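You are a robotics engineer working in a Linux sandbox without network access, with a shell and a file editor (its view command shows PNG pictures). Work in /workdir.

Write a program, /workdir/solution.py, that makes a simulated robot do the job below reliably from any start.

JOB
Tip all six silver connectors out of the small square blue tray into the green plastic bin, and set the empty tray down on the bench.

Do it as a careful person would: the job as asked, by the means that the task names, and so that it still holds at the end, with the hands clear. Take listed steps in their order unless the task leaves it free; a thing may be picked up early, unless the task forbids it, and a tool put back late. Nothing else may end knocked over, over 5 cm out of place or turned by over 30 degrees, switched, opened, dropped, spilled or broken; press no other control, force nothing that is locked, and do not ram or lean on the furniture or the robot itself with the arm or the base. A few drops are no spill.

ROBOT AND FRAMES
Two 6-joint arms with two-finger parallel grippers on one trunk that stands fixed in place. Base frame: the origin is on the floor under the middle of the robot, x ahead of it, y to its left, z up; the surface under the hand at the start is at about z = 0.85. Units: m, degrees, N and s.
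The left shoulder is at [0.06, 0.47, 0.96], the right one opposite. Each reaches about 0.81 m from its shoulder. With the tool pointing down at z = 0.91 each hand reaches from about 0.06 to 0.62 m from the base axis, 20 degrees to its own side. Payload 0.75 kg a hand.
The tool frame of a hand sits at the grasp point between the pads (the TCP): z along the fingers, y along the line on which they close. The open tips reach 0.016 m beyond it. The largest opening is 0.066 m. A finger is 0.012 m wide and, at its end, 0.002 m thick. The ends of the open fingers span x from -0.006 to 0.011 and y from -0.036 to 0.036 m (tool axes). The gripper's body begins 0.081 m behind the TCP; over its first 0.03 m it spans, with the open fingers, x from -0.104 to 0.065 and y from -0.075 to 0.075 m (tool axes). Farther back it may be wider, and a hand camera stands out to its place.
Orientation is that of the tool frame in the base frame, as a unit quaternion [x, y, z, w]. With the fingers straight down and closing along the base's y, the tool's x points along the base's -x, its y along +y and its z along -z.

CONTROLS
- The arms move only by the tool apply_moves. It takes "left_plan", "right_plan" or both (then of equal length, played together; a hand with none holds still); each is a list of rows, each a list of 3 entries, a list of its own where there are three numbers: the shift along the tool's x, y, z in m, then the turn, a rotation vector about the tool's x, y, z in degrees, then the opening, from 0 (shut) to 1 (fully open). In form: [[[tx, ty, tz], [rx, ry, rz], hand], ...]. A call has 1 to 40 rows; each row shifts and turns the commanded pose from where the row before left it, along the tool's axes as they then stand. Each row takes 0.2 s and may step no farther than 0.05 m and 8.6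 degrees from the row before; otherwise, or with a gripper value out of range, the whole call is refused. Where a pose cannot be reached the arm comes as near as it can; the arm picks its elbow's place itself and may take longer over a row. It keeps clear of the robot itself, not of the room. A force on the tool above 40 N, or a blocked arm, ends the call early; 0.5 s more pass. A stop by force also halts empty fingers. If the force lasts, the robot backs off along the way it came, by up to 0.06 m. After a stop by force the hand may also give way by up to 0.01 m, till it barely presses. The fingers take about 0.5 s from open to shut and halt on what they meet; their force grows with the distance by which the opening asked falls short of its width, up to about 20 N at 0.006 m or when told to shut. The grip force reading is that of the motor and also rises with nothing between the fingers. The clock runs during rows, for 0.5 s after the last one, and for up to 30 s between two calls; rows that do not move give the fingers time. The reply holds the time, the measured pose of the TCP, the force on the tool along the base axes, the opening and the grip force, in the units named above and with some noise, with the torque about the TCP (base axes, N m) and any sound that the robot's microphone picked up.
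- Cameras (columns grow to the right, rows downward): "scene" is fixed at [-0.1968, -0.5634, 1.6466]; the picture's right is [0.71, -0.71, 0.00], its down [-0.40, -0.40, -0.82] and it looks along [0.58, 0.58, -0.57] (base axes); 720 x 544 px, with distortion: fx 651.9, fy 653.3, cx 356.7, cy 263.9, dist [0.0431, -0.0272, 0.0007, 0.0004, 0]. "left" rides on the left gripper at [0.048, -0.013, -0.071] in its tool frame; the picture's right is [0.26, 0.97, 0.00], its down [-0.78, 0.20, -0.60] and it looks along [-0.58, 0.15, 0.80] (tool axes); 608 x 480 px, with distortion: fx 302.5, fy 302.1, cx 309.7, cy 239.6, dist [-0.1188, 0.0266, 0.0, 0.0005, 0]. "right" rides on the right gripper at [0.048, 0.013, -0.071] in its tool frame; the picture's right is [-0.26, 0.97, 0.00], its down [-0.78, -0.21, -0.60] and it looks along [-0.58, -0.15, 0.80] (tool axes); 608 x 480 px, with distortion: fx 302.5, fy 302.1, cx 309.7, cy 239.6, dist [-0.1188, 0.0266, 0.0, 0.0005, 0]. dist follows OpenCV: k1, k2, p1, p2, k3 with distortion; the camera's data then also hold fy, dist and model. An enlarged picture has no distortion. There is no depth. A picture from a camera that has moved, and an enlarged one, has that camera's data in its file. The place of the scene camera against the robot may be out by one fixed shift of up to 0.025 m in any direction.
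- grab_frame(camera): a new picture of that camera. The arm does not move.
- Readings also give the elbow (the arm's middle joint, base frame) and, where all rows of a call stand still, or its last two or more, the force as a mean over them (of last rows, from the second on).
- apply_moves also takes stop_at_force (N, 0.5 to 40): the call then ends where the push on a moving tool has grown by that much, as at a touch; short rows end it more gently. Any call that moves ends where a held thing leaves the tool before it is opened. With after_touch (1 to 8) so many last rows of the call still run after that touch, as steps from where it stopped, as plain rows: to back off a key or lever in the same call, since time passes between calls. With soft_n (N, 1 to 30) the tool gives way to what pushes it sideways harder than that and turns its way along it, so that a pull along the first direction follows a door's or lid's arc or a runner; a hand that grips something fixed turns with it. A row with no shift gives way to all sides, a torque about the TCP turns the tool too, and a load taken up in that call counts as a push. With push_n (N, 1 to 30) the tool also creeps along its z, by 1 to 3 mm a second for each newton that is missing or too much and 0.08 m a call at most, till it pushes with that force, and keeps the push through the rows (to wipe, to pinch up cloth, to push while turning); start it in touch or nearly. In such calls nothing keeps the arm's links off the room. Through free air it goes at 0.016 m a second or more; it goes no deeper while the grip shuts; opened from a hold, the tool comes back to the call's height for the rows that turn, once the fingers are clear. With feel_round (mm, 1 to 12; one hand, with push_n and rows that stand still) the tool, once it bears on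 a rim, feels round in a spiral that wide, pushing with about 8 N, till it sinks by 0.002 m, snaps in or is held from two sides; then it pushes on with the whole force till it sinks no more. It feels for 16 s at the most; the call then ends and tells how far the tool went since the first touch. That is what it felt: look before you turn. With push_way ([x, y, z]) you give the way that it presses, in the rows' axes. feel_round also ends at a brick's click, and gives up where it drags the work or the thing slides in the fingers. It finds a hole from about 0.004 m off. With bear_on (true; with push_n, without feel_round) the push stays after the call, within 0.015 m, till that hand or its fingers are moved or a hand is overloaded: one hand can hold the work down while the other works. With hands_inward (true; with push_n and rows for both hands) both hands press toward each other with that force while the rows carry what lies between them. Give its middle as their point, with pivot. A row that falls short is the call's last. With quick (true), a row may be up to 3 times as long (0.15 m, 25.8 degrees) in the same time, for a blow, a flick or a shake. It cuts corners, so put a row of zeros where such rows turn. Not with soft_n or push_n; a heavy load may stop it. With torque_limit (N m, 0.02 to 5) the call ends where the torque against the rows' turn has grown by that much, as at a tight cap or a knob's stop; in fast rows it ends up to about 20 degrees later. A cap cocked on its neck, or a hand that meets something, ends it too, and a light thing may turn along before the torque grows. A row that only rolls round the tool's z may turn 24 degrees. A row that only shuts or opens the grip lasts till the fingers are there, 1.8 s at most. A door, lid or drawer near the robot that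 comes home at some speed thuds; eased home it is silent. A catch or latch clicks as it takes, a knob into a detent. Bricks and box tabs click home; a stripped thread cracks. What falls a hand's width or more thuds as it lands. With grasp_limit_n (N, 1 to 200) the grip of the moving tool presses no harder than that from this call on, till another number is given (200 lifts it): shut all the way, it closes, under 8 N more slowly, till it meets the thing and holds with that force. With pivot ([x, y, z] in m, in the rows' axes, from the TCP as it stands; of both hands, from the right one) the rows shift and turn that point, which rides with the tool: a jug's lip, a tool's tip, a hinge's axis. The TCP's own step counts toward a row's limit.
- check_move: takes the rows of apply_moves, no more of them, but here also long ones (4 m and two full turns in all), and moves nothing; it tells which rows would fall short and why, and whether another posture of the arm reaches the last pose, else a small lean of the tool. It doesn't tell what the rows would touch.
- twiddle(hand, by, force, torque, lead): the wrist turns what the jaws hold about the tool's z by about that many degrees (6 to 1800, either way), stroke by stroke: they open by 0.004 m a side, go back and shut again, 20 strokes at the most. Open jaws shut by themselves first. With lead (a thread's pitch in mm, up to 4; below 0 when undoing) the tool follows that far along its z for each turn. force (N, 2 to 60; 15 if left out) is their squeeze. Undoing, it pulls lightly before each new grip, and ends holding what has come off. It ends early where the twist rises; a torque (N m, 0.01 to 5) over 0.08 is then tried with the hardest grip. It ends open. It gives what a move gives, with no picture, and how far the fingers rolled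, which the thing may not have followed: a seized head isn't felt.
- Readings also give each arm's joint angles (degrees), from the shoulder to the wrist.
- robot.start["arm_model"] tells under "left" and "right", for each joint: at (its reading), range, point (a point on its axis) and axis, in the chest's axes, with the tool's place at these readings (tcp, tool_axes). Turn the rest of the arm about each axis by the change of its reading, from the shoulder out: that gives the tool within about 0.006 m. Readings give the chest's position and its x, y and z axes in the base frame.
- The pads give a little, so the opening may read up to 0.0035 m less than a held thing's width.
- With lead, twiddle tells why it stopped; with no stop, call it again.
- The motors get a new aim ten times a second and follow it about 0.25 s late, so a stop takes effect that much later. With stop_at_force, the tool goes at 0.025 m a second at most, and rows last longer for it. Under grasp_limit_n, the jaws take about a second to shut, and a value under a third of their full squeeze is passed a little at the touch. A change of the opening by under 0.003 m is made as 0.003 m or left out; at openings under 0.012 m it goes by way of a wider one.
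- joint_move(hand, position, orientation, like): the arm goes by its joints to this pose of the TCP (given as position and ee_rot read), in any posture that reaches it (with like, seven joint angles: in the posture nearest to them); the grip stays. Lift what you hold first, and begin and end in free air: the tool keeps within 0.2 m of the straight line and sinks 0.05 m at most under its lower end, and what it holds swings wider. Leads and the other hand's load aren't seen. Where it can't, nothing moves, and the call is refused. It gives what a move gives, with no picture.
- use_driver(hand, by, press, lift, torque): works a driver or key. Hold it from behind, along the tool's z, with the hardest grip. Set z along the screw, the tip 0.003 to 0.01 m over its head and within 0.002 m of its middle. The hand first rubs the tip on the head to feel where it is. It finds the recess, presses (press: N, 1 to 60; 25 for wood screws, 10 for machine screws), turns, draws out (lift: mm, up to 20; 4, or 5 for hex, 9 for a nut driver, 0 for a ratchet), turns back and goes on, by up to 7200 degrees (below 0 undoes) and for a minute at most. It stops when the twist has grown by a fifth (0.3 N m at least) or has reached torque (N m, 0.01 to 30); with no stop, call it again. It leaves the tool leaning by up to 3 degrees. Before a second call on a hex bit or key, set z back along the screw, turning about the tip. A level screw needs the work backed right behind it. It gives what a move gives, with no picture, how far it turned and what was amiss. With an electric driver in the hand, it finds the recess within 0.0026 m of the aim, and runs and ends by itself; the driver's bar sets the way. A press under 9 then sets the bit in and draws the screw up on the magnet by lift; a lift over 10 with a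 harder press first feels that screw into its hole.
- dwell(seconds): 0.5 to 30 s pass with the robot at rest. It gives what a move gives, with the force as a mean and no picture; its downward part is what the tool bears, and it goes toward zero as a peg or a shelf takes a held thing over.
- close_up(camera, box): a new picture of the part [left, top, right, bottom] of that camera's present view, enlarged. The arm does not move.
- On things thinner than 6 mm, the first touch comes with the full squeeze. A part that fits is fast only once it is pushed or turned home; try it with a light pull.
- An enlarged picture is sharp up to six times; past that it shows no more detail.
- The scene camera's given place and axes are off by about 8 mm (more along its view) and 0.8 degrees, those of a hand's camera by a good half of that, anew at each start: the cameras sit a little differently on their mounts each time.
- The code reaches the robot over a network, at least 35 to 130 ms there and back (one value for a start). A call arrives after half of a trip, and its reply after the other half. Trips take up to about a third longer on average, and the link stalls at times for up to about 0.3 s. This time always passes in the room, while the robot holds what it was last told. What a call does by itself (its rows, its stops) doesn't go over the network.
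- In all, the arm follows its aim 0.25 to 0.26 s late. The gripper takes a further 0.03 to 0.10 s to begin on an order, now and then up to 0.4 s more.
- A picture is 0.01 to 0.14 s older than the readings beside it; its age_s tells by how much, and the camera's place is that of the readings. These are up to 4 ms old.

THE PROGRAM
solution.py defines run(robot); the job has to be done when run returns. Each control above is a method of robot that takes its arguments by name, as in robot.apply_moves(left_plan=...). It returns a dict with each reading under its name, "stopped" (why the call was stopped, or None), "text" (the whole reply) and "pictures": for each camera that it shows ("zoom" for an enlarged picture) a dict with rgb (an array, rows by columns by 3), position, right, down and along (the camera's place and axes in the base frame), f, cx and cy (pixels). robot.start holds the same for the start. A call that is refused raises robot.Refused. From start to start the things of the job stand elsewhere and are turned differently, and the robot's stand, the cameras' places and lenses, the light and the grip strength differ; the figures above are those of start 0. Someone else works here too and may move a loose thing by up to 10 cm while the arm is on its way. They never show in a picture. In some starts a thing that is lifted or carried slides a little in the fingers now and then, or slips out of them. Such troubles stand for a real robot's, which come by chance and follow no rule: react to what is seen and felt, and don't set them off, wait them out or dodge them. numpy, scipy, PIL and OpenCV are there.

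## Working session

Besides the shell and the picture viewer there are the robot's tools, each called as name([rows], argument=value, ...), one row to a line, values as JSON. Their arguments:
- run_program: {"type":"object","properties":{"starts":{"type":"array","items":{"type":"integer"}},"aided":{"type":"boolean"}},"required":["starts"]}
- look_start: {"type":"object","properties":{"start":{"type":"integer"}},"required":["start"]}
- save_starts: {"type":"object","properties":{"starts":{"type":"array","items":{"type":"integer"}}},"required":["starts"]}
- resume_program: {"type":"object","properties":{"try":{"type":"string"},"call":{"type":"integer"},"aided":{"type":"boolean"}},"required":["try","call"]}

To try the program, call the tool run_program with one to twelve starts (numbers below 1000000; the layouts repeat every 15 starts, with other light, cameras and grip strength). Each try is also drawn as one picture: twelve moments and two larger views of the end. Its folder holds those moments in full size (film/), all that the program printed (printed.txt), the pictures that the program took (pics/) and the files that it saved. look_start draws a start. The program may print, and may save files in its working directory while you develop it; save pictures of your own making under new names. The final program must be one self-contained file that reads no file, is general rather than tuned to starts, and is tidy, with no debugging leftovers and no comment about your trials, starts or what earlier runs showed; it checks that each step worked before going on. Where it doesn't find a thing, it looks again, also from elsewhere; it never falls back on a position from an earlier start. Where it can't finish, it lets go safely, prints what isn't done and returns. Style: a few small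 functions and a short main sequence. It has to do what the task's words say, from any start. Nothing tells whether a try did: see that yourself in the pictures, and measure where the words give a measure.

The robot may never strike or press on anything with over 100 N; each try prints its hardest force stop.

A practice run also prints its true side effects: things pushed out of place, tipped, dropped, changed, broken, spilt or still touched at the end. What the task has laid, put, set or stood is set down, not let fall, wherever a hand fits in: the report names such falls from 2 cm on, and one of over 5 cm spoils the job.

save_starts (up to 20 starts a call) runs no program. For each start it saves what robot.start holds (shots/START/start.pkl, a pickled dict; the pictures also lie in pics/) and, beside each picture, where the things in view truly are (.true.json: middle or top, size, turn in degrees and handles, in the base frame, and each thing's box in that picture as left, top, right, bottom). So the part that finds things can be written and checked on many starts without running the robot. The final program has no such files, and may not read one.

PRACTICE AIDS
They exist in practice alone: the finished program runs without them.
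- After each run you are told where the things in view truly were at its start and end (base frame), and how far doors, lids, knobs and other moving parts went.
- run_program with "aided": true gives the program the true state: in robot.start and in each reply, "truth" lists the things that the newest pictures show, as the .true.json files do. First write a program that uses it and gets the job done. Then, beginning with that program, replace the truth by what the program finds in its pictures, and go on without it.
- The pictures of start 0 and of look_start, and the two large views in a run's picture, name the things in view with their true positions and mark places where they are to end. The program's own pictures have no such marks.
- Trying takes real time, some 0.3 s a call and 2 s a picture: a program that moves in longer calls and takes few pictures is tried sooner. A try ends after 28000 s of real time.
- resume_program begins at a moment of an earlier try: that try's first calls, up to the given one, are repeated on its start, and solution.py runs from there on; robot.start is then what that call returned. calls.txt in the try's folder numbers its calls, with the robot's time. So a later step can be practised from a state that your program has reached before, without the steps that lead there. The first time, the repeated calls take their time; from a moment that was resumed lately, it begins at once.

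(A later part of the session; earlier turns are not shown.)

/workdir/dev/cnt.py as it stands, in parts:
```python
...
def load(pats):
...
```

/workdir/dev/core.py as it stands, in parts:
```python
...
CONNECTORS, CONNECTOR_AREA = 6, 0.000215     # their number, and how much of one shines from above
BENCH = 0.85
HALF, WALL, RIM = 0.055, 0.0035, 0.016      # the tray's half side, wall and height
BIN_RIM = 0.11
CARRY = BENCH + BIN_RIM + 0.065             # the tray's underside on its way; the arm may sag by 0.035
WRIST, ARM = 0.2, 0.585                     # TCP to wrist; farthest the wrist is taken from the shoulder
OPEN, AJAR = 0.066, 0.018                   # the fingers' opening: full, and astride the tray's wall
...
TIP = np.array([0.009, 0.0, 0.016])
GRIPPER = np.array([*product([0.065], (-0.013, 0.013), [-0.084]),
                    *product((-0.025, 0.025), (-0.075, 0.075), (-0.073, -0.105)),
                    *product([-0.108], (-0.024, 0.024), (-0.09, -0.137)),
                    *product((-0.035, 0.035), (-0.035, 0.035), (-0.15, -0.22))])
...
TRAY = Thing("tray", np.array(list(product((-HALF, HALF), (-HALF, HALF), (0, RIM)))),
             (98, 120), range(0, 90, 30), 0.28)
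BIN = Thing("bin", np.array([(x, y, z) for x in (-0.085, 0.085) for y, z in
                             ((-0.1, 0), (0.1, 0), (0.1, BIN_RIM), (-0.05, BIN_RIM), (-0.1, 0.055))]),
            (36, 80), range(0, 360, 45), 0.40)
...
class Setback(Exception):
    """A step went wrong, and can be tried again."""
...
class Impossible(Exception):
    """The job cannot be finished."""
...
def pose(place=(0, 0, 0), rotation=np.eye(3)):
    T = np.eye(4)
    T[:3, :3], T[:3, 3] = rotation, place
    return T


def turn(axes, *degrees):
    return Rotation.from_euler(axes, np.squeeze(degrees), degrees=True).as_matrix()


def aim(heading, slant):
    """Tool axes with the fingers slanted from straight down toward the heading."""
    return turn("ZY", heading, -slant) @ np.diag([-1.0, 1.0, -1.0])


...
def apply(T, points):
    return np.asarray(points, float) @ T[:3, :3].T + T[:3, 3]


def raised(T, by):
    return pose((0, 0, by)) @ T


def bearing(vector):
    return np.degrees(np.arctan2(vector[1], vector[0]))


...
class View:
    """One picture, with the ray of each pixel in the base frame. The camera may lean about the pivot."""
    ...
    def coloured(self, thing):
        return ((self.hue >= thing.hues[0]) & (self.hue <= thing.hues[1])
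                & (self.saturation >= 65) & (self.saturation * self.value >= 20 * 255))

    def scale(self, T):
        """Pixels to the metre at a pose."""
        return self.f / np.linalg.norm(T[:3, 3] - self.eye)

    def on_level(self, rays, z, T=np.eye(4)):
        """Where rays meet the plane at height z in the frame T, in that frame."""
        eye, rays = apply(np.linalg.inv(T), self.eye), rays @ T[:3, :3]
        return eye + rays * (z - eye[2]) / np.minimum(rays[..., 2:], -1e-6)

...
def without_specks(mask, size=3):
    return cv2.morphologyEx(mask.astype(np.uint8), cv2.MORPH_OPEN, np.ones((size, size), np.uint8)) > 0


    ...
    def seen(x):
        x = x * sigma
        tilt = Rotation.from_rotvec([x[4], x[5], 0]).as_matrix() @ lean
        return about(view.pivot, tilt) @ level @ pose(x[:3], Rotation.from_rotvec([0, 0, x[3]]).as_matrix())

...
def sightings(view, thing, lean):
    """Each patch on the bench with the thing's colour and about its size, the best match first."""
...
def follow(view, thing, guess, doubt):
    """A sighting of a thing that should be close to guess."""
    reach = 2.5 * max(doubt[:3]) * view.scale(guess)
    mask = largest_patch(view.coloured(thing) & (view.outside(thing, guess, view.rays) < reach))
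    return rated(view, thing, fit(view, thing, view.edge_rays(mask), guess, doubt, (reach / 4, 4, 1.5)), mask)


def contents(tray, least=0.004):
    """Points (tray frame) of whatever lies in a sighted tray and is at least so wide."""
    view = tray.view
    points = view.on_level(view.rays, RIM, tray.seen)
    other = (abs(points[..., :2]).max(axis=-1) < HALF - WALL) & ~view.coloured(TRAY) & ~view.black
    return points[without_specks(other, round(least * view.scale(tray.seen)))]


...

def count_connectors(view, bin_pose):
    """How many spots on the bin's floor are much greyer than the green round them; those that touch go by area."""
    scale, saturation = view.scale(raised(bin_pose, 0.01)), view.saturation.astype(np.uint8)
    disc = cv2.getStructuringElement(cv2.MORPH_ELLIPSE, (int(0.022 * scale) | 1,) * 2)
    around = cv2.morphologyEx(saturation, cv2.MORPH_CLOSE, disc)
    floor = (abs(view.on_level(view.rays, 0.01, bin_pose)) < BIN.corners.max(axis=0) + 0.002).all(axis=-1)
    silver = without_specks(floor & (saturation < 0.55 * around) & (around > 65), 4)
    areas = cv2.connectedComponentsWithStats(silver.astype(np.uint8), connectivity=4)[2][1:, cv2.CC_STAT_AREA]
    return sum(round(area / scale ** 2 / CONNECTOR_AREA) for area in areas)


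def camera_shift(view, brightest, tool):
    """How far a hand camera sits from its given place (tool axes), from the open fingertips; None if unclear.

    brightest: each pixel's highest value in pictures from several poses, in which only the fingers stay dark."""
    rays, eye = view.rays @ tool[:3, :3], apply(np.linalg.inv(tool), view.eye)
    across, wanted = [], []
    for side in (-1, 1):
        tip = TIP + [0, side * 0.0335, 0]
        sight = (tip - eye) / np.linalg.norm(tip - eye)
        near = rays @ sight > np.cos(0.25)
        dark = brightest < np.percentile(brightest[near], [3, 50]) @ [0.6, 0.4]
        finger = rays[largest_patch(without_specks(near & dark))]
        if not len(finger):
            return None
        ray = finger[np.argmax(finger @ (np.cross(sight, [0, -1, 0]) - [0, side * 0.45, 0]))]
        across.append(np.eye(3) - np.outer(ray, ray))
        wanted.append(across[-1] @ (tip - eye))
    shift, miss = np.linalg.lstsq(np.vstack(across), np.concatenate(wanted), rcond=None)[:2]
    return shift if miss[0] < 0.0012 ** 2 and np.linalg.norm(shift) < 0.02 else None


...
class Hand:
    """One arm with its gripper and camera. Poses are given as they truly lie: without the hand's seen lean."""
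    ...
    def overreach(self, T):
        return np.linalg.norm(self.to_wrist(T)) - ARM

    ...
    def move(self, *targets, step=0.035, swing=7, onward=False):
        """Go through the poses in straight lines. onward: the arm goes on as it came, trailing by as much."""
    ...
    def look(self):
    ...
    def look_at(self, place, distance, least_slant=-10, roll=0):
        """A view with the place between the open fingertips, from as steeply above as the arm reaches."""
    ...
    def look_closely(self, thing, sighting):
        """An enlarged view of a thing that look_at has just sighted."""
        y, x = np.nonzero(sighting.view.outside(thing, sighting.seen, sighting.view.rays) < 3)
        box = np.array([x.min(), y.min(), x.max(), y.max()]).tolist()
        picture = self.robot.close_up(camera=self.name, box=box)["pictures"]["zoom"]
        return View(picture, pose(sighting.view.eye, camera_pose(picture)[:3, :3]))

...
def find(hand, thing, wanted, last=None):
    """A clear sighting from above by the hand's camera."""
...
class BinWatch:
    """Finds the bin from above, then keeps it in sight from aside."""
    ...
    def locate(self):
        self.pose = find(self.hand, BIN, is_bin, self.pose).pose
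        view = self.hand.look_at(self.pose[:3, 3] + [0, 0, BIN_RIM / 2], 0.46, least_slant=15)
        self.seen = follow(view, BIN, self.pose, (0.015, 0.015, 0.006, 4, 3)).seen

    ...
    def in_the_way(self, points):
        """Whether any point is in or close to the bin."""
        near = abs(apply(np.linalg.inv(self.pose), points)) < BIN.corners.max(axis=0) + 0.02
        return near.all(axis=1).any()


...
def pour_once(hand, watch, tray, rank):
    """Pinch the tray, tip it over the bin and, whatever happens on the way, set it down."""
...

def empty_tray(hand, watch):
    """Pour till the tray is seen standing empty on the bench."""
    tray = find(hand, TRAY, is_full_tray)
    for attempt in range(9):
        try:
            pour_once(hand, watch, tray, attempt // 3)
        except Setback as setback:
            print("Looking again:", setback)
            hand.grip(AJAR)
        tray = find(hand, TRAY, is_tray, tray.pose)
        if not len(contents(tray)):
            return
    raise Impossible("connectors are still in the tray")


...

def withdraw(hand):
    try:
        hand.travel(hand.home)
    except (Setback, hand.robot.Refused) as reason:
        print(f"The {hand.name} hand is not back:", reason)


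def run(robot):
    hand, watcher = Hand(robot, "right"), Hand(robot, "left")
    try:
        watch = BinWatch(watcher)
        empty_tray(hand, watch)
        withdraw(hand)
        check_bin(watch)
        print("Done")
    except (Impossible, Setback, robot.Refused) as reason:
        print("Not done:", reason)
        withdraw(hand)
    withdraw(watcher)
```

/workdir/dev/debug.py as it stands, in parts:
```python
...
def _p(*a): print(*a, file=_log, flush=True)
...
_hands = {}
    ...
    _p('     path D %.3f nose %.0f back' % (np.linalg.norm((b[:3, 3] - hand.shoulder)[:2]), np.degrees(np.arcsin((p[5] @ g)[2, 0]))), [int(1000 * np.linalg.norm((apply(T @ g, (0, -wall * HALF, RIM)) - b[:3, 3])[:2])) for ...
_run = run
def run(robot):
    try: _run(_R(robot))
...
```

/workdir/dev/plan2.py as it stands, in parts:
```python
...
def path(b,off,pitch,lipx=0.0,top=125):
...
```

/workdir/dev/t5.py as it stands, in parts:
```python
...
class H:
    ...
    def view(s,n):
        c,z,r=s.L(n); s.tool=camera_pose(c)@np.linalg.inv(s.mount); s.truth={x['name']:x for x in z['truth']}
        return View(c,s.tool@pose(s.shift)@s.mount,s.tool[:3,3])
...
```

View /workdir/dev/zm.png

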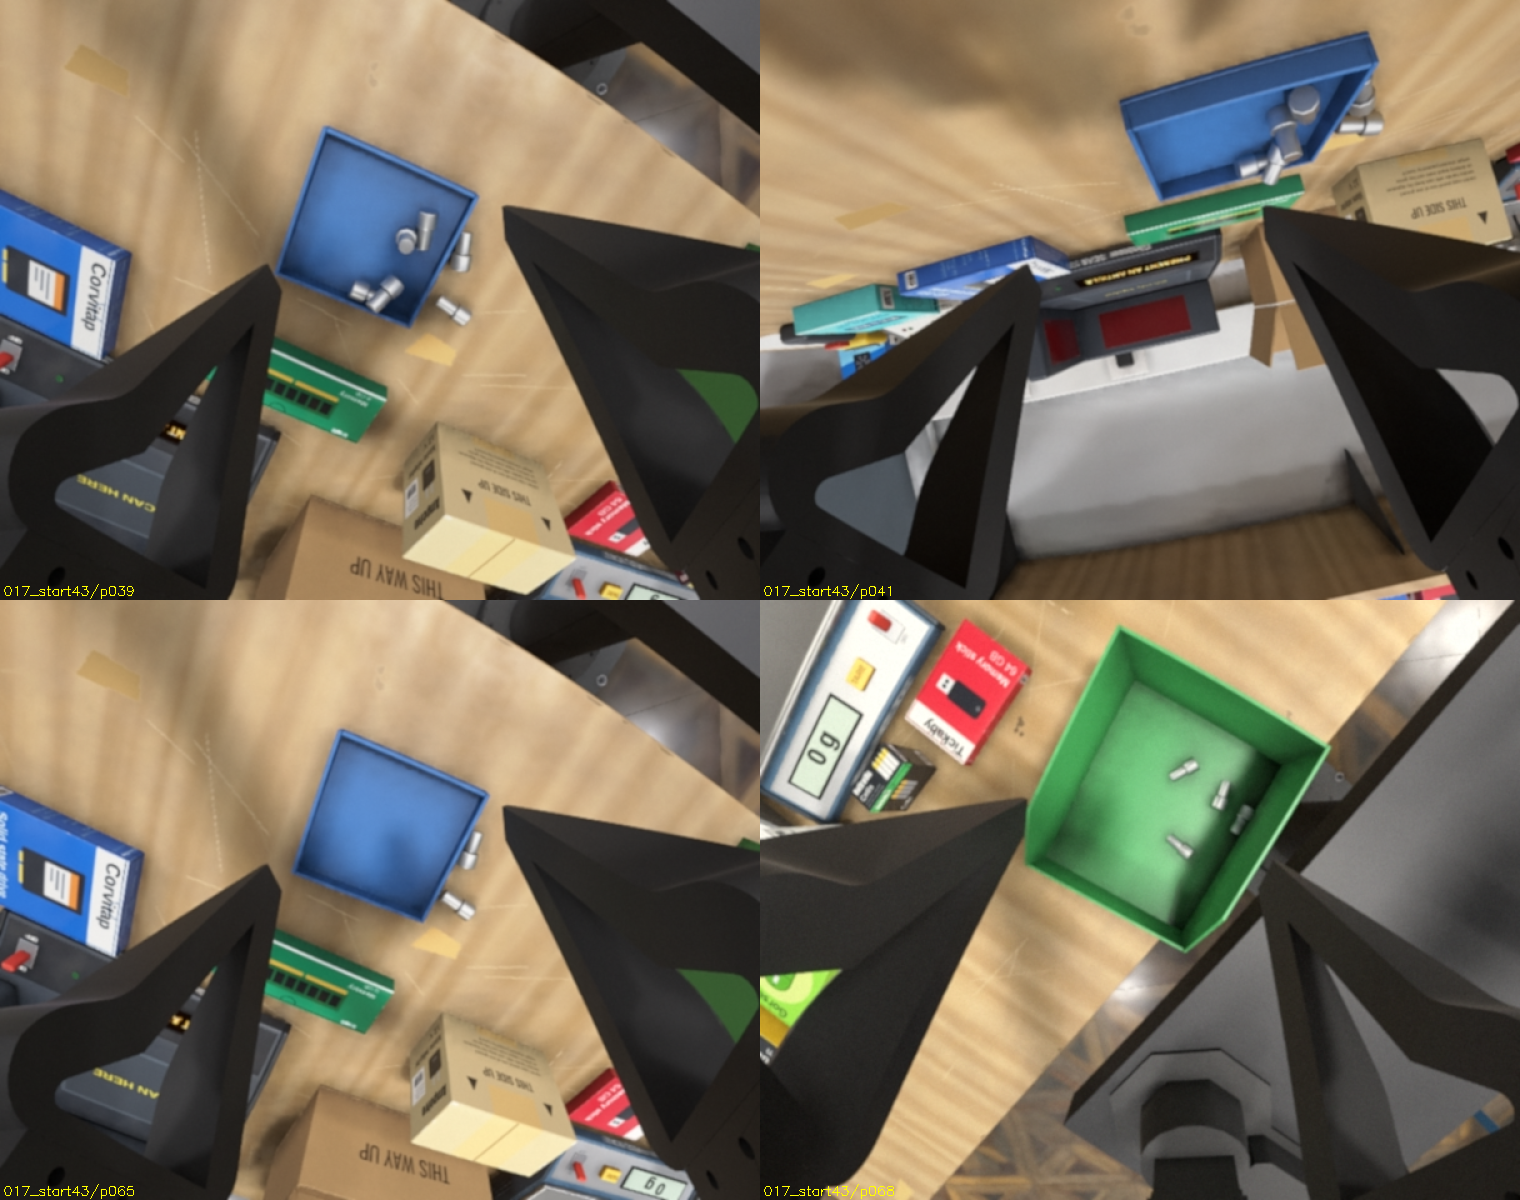

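```bash
cd /workdir; cat > dev/st.py <<'E'
import sys,glob,pickle,cv2,numpy as np,os,re
sys.path.insert(0,'/workdir/dev')
from core import *
from multiprocessing import Pool
np.set_printoptions(precision=3,suppress=True,linewidth=200)
def spots(view, T):
    scale, saturation = view.scale(raised(T, 0.007)), view.saturation.astype(np.uint8)
    disc = cv2.getStructuringElement(cv2.MORPH_ELLIPSE, (int(0.022 * scale) | 1,) * 2)
    around = cv2.morphologyEx(saturation, cv2.MORPH_CLOSE, disc)
    grey = without_specks((saturation < 0.55 * around) & (around > 50) & ~view.black, max(2,round(0.003 * scale)))
    n, labels = cv2.connectedComponents(grey.astype(np.uint8), connectivity=4)
    return [labels == i for i in range(1, n)]
def job(f):
    p,t=pickle.load(open(f,'rb')); v=View(p)
    ss=[s for s in sightings(v,TRAY,3) if s.edge>0.7 and s.fill>0.78]
    if not ss: return f,None,[]
    s=ss[0]; pts=v.on_level(v.rays,0.007,s.seen)
    r=abs(pts[...,:2]).max(-1); ring=(r>0.065)&(r<0.09)&~v.black
    stat=np.percentile(v.hue[ring],[10,50,90]),np.percentile(v.saturation[ring],[10,50,90])
    wood=(v.hue>=5)&(v.hue<=30)&(v.saturation>40)&~v.black
    out=[]
    for m in spots(v,s.seen):
        P=pts[m]; c=P.mean(0); W=apply(s.pose,c); sc=v.scale(s.seen@pose(c))
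        a=m.sum()/sc**2*1e6
        if abs(c[:2]).max()<HALF or np.linalg.norm(c)>0.3 or a<70: continue
        d=cv2.distanceTransform((~m).astype(np.uint8),cv2.DIST_L2,3)/sc
        rg=(d>0.003)&(d<0.012)&~v.coloured(TRAY)
        out.append((W[:2],round(a),round(wood[rg].mean(),2),round(np.linalg.norm(P-c,axis=1).max()*1000),m))
    return f,stat,[(o[0],o[1],o[2],o[3],np.argwhere(o[4]).mean(0)) for o in out]
if __name__=='__main__':
    fs=[]
    for d in sorted(glob.glob('/workdir/runs/01[0257]_*')):
        n=[int(l.split()[0]) for l in open(d+'/log.txt') if 'PIC right find' in l]
        fs.append(f'{d}/p{n[-1]:03d}.pkl')
    R=Pool(4).map(job,fs)
    pickle.dump(R,open('/workdir/dev/st.pkl','wb'))
    for f,st,o in R:
        print(f[14:-4],*(st or []),[x[:4] for x in o if x[2]>0.45])
E
nproc; python dev/st.py | sed 's/array//g; s/np.float64//g'
```

```text
2
010_start11/p036 [17. 18. 19.] [ 77.  89. 106.] [(([ 0.642, -0.05 ]), 290, (1.0), 28)]
010_start18/p038 [19. 20. 21.] [56. 67. 83.] [(([0.646, 0.038]), 479, (0.98), 37)]
010_start20/p034 [17. 18. 19.] [58. 68. 81.] [(([ 0.259, -0.113]), 70, (0.47), 5), (([ 0.637, -0.01 ]), 401, (0.99), 31)]
010_start21/p034 [16. 17. 18.] [ 80.  91. 104.] [(([ 0.585, -0.07 ]), 366, (1.0), 29)]
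010_start22/p049 [18. 19. 20.] [76. 84. 97.] [(([0.286, 0.03 ]), 120, (0.8), 6), (([ 0.694, -0.061]), 390, (1.0), 30)]
010_start23/p064 [18. 19. 20.] [ 79.  88. 101.] [(([ 0.687, -0.063]), 340, (1.0), 29)]
010_start24/p070 [17. 18. 22.] [ 74.  88. 107.] [(([0.64 , 0.015]), 385, (1.0), 30)]
010_start25/p034 [17. 18. 19.] [ 80.  92. 107.] [(([ 0.635, -0.051]), 295, (1.0), 28)]
010_start26/p049 [18. 18. 19.] [ 84.  96. 111.] [(([ 0.628, -0.047]), 266, (1.0), 26)]
010_start27/p036 [18. 19. 19.] [76. 85. 98.] [(([ 0.213, -0.112]), 83, (0.77), 5), (([ 0.596, -0.018]), 385, (1.0), 30)]
012_start28/p049 [16. 17. 18.] [77. 85. 98.] [(([0.234, 0.075]), 119, (0.96), 7), (([ 0.644, -0.017]), 382, (1.0), 31)]
012_start29/p034 [18. 19. 21.] [50. 63. 76.] [(([ 0.72 , -0.007]), 417, (0.97), 35)]
012_start30/p034 [17. 18. 19.] [67. 78. 91.] [(([0.588, 0.009]), 388, (1.0), 32)]
012_start31/p036 [19. 20. 21.] [66. 76. 92.] [(([ 0.221, -0.067]), 76, (0.56), 5), (([0.602, 0.041]), 409, (1.0), 31)]
012_start32/p034 [18. 19. 21.] [57. 74. 89.] [(([0.239, 0.031]), 210, (0.77), 9), (([ 0.637, -0.083]), 338, (1.0), 30)]
012_start33/p034 [16. 17. 18.] [ 74.  85. 100.] [(([0.643, 0.038]), 413, (1.0), 33)]
012_start34/p034 [18. 18. 19.] [71. 80. 93.] [(([ 0.802, -0.169]), 238, (1.0), 27)]
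012_start35/p034 [19. 20. 22.] [62. 79. 93.] [(([ 0.636, -0.006]), 372, (1.0), 29)]
012_start36/p034 [19. 20. 22.] [55. 68. 83.] [(([ 0.604, -0.067]), 433, (0.97), 33)]
012_start37/p034 [16. 17. 17.] [ 80.  91. 103.] [(([0.295, 0.038]), 141, (0.89), 7), (([ 0.704, -0.083]), 280, (1.0), 27)]
012_start38/p034 [17. 18. 19.] [ 66.  84. 102.] [(([ 0.297, -0.112]), 82, (0.71), 7), (([ 0.682, -0.076]), 246, (1.0), 25)]
012_start39/p034 [16. 17. 18.] [ 85.  95. 109.] [(([0.238, 0.041]), 172, (0.72), 9), (([0.634, 0.012]), 330, (1.0), 29)]
015_start40/p049 [18. 19. 20.] [ 77.  89. 103.] [(([0.217, 0.036]), 118, (0.93), 9), (([ 0.64 , -0.046]), 298, (1.0), 28)]
015_start41/p034 [17. 18. 19.] [ 79.  92. 106.] [(([ 0.634, -0.051]), 276, (1.0), 27)]
015_start42/p049 [17. 18. 19.] [ 82.  90. 103.] [(([ 0.586, -0.019]), 439, (1.0), 33)]
015_start43/p035 [16. 17. 18.] [ 81.  92. 105.] [(([ 0.66 , -0.005]), 406, (1.0), 35)]
015_start44/p049 [18. 19. 20.] [66. 74. 86.] [(([0.238, 0.023]), 203, (0.61), 11), (([ 0.706, -0.007]), 450, (1.0), 36)]
015_start45/p034 [17. 18. 19.] [ 78.  89. 102.] [(([ 0.211, -0.127]), 87, (0.96), 5), (([0.58 , 0.005]), 314, (1.0), 28)]
015_start46/p034 [18. 19. 21.] [ 76.  92. 105.] [(([0.6 , 0.04]), 391, (1.0), 32)]
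015_start47/p038 [18. 19. 20.] [ 77.  87. 100.] [(([0.239, 0.029]), 81, (0.68), 5), (([ 0.64 , -0.084]), 328, (1.0), 30)]
015_start48/p035 [16. 17. 19.] [64. 76. 91.] [(([0.234, 0.117]), 73, (0.65), 6), (([0.659, 0.03 ]), 436, (1.0), 36)]
015_start49/p063 [17. 18. 19.] [ 84.  95. 107.] []
015_start50/p034 [16. 17. 18.] [68. 80. 92.] [(([0.244, 0.082]), 154, (0.92), 9), (([ 0.645, -0.011]), 365, (1.0), 29)]
015_start51/p034 [19. 20. 22.] [48. 62. 76.] [(([ 0.566, -0.336]), 1002, (0.46), 43), (([ 0.593, -0.063]), 472, (0.96), 33)]
017_start32/p034 [18. 19. 21.] [57. 74. 90.] [(([0.238, 0.03 ]), 205, (0.8), 9), (([ 0.638, -0.083]), 349, (1.0), 31)]
017_start43/p065 [16. 17. 18.] [ 78.  87. 101.] [(([ 0.389, -0.097]), 304, (0.95), 16), (([ 0.432, -0.082]), 336, (0.96), 18), (([0.649, 0.004]), 533, (1.0), 33)]
017_start48/p034 [16. 17. 19.] [63. 74. 89.] [(([0.233, 0.114]), 144, (0.8), 10), (([0.659, 0.03 ]), 429, (1.0), 33)]
017_start49/p051 [17. 18. 19.] [ 82.  95. 105.] [(([ 0.401, -0.133]), 248, (0.85), 18), (([ 0.677, -0.515]), 548, (0.89), 20), (([ 0.798, -0.166]), 304, (1.0), 30)]
017_start58/p049 [13. 14. 14.] [106. 113. 126.] [(([ 0.645, -0.013]), 280, (1.0), 27)]
017_start61/p034 [16. 16. 17.] [ 93. 102. 115.] [(([0.588, 0.031]), 312, (1.0), 28)]
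017_start62/p034 [17. 18. 21.] [67. 84. 99.] [(([ 0.628, -0.087]), 313, (1.0), 31)]
017_start63/p034 [17. 18. 19.] [74. 84. 98.] [(([0.656, 0.034]), 419, (1.0), 34)]
017_start73/p034 [19. 19. 20.] [66. 78. 91.] [(([0.238, 0.084]), 280, (0.96), 12), (([ 0.639, -0.019]), 360, (1.0), 30)]
017_start76/p034 [17. 18. 19.] [76. 85. 98.] [(([ 0.218, -0.066]), 74, (0.72), 5), (([0.599, 0.044]), 390, (1.0), 31)]/workdir/dev/st.py:28: RuntimeWarning: Mean of empty slice.
  out.append((W[:2],round(a),round(wood[rg].mean(),2),round(np.linalg.norm(P-c,axis=1).max()*1000),m))
numpy/_core/_methods.py:144: RuntimeWarning: invalid value encountered in scalar divide
  ret = ret.dtype.type(ret / rcount)
```

```bash
cd /workdir; cp dev/core.py dev/core_017.py; python - <<'E'
s=open('dev/core.py').read()
def rep(a,b):
    global s
    assert s.count(a)==1,(s.count(a),a)
    s=s.replace(a,b)
rep('''    def scale(self, T):
        """Pixels to the metre at a pose."""
        return self.f / np.linalg.norm(T[:3, 3] - self.eye)
''','''    def wooden(self):
        return (self.hue >= 5) & (self.hue <= 30) & (self.saturation >= 40) & ~self.black

    def scale(self, T):
        """Pixels to the metre at a pose."""
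        return self.f / np.linalg.norm(T[:3, 3] - self.eye)
''')
i=s.index('def count_connectors'); j=s.index('def camera_shift')
s=s[:i]+'''def silver_spots(view, scale, region):
    """The masks of narrow patches in a region that are much greyer than what lies round them."""
    saturation = view.saturation.astype(np.uint8)
    disc = cv2.getStructuringElement(cv2.MORPH_ELLIPSE, (int(0.022 * scale) | 1,) * 2)
    around = cv2.morphologyEx(saturation, cv2.MORPH_CLOSE, disc)
    silver = without_specks(region & (saturation < 0.55 * around) & (around > 50), round(0.003 * scale))
    count, labels = cv2.connectedComponents(silver.astype(np.uint8), connectivity=4)
    return [labels == label for label in range(1, count)]


def count_connectors(view, bin_pose):
    """How many connectors lie on the bin's floor; those that touch go by their area."""
    scale = view.scale(raised(bin_pose, 0.01))
    floor = (abs(view.on_level(view.rays, 0.01, bin_pose)) < BIN.corners.max(axis=0) + 0.002).all(axis=-1)
    return sum(round(spot.sum() / scale ** 2 / CONNECTOR_AREA) for spot in silver_spots(view, scale, floor))


def strays(view, place, within):
    """The connectors on the bare bench near a place, the nearest first, each as its points."""
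    points, scale, found = view.on_level(view.rays, BENCH + LYING), view.scale(pose(place)), []
    for spot in silver_spots(view, scale, ~view.black):
        middle = points[spot].mean(axis=0)
        size = spot.sum() / view.scale(pose(middle)) ** 2 / CONNECTOR_AREA
        if np.linalg.norm(middle - place) < within and 0.5 < size < 4:
            gap = cv2.distanceTransform((~spot).astype(np.uint8), cv2.DIST_L2, 3) / scale
            ring = (gap > 0.003) & (gap < 0.012) & ~view.black
            if view.wooden()[ring].sum() > 0.4 * ring.sum() and np.linalg.norm(points[spot] - middle, axis=1).max() < 0.032:
                found.append(points[spot])
    return sorted(found, key=lambda stray: np.linalg.norm(stray.mean(axis=0) - place))


'''+s[j:]
rep("BIN_RIM = 0.11\n","BIN_RIM = 0.11\nLYING = 0.007                               # height of a lying connector's axis\n")
i=s.index('def empty_tray'); j=s.index('def withdraw')
s=s[:i]+'''def empty_tray(hand, watch, tray):
    """Pour till the tray is seen standing empty on the bench. Returns that sighting."""
    for attempt in range(9):
        try:
            pour_once(hand, watch, tray, attempt // 3)
        except Setback as setback:
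            print("Looking again:", setback)
            hand.grip(AJAR)
        tray = find(hand, TRAY, is_tray, tray.pose)
        if not len(contents(tray)):
            return tray
    raise Impossible("connectors are still in the tray")


def count_missing(watch):
    """How many connectors are not seen in the bin, with the camera swung round to look straight down into it."""
    missing = CONNECTORS
    for distance in (0.39, 0.35):
        view = watch.hand.look_at(watch.pose[:3, 3], distance, least_slant=25, roll=-160)
        sighting = follow(view, BIN, watch.pose, (0.015, 0.015, 0.006, 4, 3))
        missing = min(missing, CONNECTORS - count_connectors(watch.hand.look_closely(BIN, sighting), sighting.seen))
        if missing <= 0:
            return 0
    return missing


def find_stray(hand, tray):
    """A view and the points of a connector beside the tray that shows at the same place from two viewpoints."""
    for offset in ((0, 0, 0), (0, 0.13, 0), (0, -0.13, 0), (-0.08, 0, 0)):
        place = tray[:3, 3] + offset
        for stray in strays(hand.look_at(place, TRAY.distance), place, 0.17):
            middle = stray.mean(axis=0)
            if abs(apply(np.linalg.inv(tray), middle)).max() > HALF:
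                view = hand.look_at(middle, TRAY.distance)
                for again in strays(view, middle, 0.015):
                    return view, again
    raise Impossible("a missing connector was not found on the bench")


def choose_stray_grip(hand, watch, view, stray, goal):
    """The tool's pose from a stray's middle, and the opening, that keep the fingers clear of what lies beside it."""
    middle, options = stray.mean(axis=0), []
    others = view.on_level(view.rays, BENCH + LYING)[~view.wooden() & ~view.black] - middle
    others = others[np.linalg.norm(others, axis=1) < 0.05]
    for heading, slant, aside in product(range(-90, 90, 15), (0, 15, 30), (0, -0.004, 0.004)):
        heading += bearing(middle - hand.shoulder)
        level, axes = turn("z", heading), aim(heading, slant)
        grip = pose(level @ [0.007 + aside, 0, -LYING] - axes @ TIP + axes[:, 0] * 0.0135 * (slant == 0) * 0, axes)
        grip = pose(level @ [aside, 0, -LYING] - axes @ (TIP - [0.0065, 0, 0]), axes)
        way = [pose(place + [0, 0, up]) @ grip for place in (middle, goal) for up in (0, 0.07)]
        if any(hand.overreach(T) > 0 or watch.in_the_way(apply(T, GRIPPER)) for T in way):
            continue
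        half_width = abs((stray - middle) @ level[:, 1]).max()
        x, y, _ = (others @ level).T
        under_fingers = np.sum((abs(x - aside) < 0.009) & (abs(abs(y) - half_width - 0.009) < 0.006))
        cost = under_fingers / view.scale(pose(middle)) ** 2 / 0.00004 + half_width / 0.008 + slant / 30 + abs(aside) / 0.02
        options.append((cost, grip, 2 * half_width + 0.014))
    if not options:
        raise Impossible("a connector lies out of reach on the bench")
    return min(options, key=lambda option: option[0])[1:]


def return_stray(hand, watch, tray):
    """Pick a connector off the bench, looking at each stage of the way down, and lay it in the tray."""
    taken = np.vstack([contents(tray), [1, 1, 1]])
    spot = max(product((0, -0.022, 0.022), (0, -0.022, 0.022), [WALL + LYING]),
               key=lambda spot: np.linalg.norm(taken - spot, axis=1).min().clip(max=0.03))
    goal = apply(tray.pose, spot)
    view, stray = find_stray(hand, tray.pose)
    grip, opening = choose_stray_grip(hand, watch, view, stray, goal)
    middle = stray.mean(axis=0)
    hand.asked_opening = opening
    hand.move(raised(pose(middle) @ grip, 0.15))
    for height in (0.07, 0.045, 0.025):
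        hand.move(raised(pose(middle) @ grip, height), step=0.015, onward=height < 0.07)
        near = strays(hand.look(), middle, 0.025)
        if not near:
            raise Setback("the connector is no longer where it was")
        middle = near[0].mean(axis=0)
    hand.move(raised(pose(middle) @ grip, -0.003), step=0.007, onward=True)
    hand.grip(0)
    if hand.opening < 0.005:
        raise Setback("the fingers did not get the connector")
    hand.move(*(raised(pose(place) @ grip, 0.05) for place in (middle, goal)), step=0.02)
    hand.move(raised(pose(goal) @ grip, 0.002), step=0.01, onward=True)
    hand.grip(hand.opening + 0.008)


def gather(hand, watch, tray, missing):
    """Lay the connectors that a slip has spilt back in the tray. Returns the tray's sighting."""
    for _ in range(4 * missing + 2):
        try:
            return_stray(hand, watch, tray)
            missing -= 1
        except Setback as setback:
            print("Looking again:", setback)
            hand.grip(min(OPEN, hand.opening + 0.008))
        except Impossible:
            if not len(contents(tray)):
                raise
            missing = 0
        tray = find(hand, TRAY, is_tray, tray.pose)
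        if not missing:
            break
    return tray


'''+s[j:]
s=s.replace('''        grip = pose(level @ [0.007 + aside, 0, -LYING] - axes @ TIP + axes[:, 0] * 0.0135 * (slant == 0) * 0, axes)\n''','')
i=s.index('def run(')
s=s[:i]+'''def tip_all(hand, watch):
    tray = find(hand, TRAY, is_full_tray)
    for rounds_left in (3, 2, 1, 0):
        tray = empty_tray(hand, watch, tray)
        withdraw(hand)
        missing = count_missing(watch)
        if not missing:
            return
        print(f"{missing} of the {CONNECTORS} connectors are not in the bin")
        if rounds_left:
            watch.locate()
            tray = gather(hand, watch, tray, missing)
    raise Impossible("connectors are still missing")


def run(robot):
    hand, watcher = Hand(robot, "right"), Hand(robot, "left")
    try:
        tip_all(hand, BinWatch(watcher))
        print("Done")
    except (Impossible, Setback, robot.Refused) as reason:
        print("Not done:", reason)
        withdraw(hand)
    withdraw(watcher)
'''
open('dev/core.py','w').write(s)
d=open('dev/debug.py').read()
d=d.replace("_run = run\n",'''_st = strays
def strays(view, place, within):
    r = _st(view, place, within); H = _hands['right']
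    tr = [np.array(x['centre']) for x in (H.robot.truth or []) if x['name'] == 'camera connector']
    for s in r:
        m = s.mean(0); e = min(tr, key=lambda c: np.linalg.norm(c - m)) if tr else m
        _p('     stray', m[:2].round(3), 'err', ((m - e) * 1000).round().astype(int), 'area', round(len(s) / view.scale(pose(m)) ** 2 * 1e6), 'in tool', (apply(np.linalg.inv(H.tool), m) * 1000).round().astype(int))
    return r
_cg = choose_stray_grip
def choose_stray_grip(*a):
    g, o = _cg(*a); _p('     sgrip closing %.0f slant %.0f open %.3f' % (bearing(g[:3, 1]), np.degrees(np.arccos(-g[2, 2])), o)); return g, o
_run = run
''')
open('dev/debug.py','w').write(d)
E
cat > dev/stage.py <<'E'

_carry = carry_to_bin
_staged = []
def carry_to_bin(hand, watch, place, wall):
    if not _staged:
        _staged.append(1)
        hand.move(raised(place, 0.10), step=0.02, swing=5)
        hand.grip(0.005)
        raise Setback('staged drop')
    return _carry(hand, watch, place, wall)
E
cat dev/core.py dev/debug.py > solution.py; grep -n "grab_frame\|close_up" runs/017_start43/calls.txt | tail -4; tail -12 runs/017_start43/calls.txt | cut -c1-120
```

```text
68:68 102.8 s grab_frame
69:69 103.1 s close_up
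71:71 104.2 s grab_frame
72:72 104.5 s close_up
63 91.8 s apply_moves
64 94.6 s apply_moves
65 94.7 s grab_frame
66 97.5 s apply_moves
67 102.7 s apply_moves
68 102.8 s grab_frame
69 103.1 s close_up
70 104.1 s apply_moves
71 104.2 s grab_frame
72 104.5 s close_up
73 105.3 s apply_moves
74 109.3 s apply_moves
```

run_program(starts=[43], aided=true)

```text
start 43: the program ran to its end; ended at 172 s after 131 calls; force stops 0; side effects: none; picture: runs/018_start43/film.png
truly, at the start (base frame, m): screws tray middle [0.4, -0.1, 0.858], turned -180.0 degrees; returns bin middle [0.335, 0.198, 0.905], turned -170.0 degrees; camera connector middle [0.425, -0.078, 0.867], turned -180.0 degrees; camera connector middle [0.4, -0.078, 0.867], turned -180.0 degrees; camera connector middle [0.375, -0.078, 0.867], turned -180.0 degrees; camera connector middle [0.425, -0.122, 0.867], turned -180.0 degrees; camera connector middle [0.4, -0.122, 0.867], turned -180.0 degrees; camera connector middle [0.375, -0.122, 0.867], turned -180.0 degrees; charger box middle [0.565, 0.445, 0.91], turned -86.0 degrees; solid state drive box middle [0.557, -0.405, 0.861], turned 0.0 degrees; hub box middle [0.565, -0.565, 0.865], turned -90.0 degrees; battery box middle [0.565, 0.335, 0.877], turned -96.0 degrees; mouse box middle [0.57, 0.595, 0.875], turned 0.0 degrees; scan station power switch middle [0.643, -0.415, 0.892], turned to 50.0 degrees (shut 0.0, open 50.0)
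truly, at the end (base frame, m): screws tray middle [0.421, -0.152, 0.858], turned -173.0 degrees; returns bin middle [0.335, 0.198, 0.905], turned -170.0 degrees; camera connector middle [0.436, -0.016, 0.857], turned 179.0 degrees; camera connector middle [0.437, 0.079, 0.857], turned 70.0 degrees; camera connector middle [0.377, 0.021, 0.857], turned 70.0 degrees; camera connector middle [0.408, -0.02, 0.857], turned 40.0 degrees; camera connector middle [0.341, -0.014, 0.864], turned 38.0 degrees; camera connector middle [0.401, 0.138, 0.86], turned 115.0 degrees; charger box middle [0.565, 0.445, 0.91], turned -86.0 degrees; solid state drive box middle [0.557, -0.405, 0.861], turned 0.0 degrees; hub box middle [0.565, -0.565, 0.865], turned -90.0 degrees; battery box middle [0.565, 0.335, 0.877], turned -96.0 degrees; mouse box middle [0.57, 0.595, 0.875], turned 0.0 degrees; scan station power switch middle [0.643, -0.415, 0.892], turned to 50.0 degrees (shut 0.0, open 50.0)
truly, parts that move: scan station power switch turns from 0 (shut) to 50 (open) degrees: 50 at the start, 50 to 50 on the way, 50 at the end; parcel scale power switch turns from 0 (shut) to 50 (open) degrees: 50 at the start, 50 to 50 on the way, 50 at the end; order carton first long flap turns from 0 (shut) to 105 (open) degrees: 100.6 at the start, 100.6 to 100.6 on the way, 100.6 at the end; order carton second end flap turns from 0 (shut) to 105 (open) degrees: 109.5 at the start, 109.5 to 109.5 on the way, 109.5 at the end; order carton first end flap turns from 0 (shut) to 105 (open) degrees: 109.6 at the start, 109.6 to 109.6 on the way, 109.6 at the end; parcel scale tare key slides from 0 (shut) to 4 (open) mm: -0 at the start, -0 to -0 on the way, -0 at the end; stock terminal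 1 key slides from 0 (shut) to 4 (open) mm: -0 at the start, -0 to -0 on the way, -0 at the end; stock terminal 0 key slides from 0 (shut) to 4 (open) mm: -0 at the start, -0 to -0 on the way, -0 at the end
Looking again: stopped in row 5 (right hand): the held thing left the tool; the commanded pose is now the measured one
Looking again: stopped in row 8 (right hand): the held thing left the tool; the commanded pose is now the measured one
4 of the 6 connectors are not in the bin
Looking again: the fingers did not get the connector
Looking again: stopped in row 3 (right hand): the held thing left the tool; the commanded pose is now the measured one
Not done: the tray was not found
```

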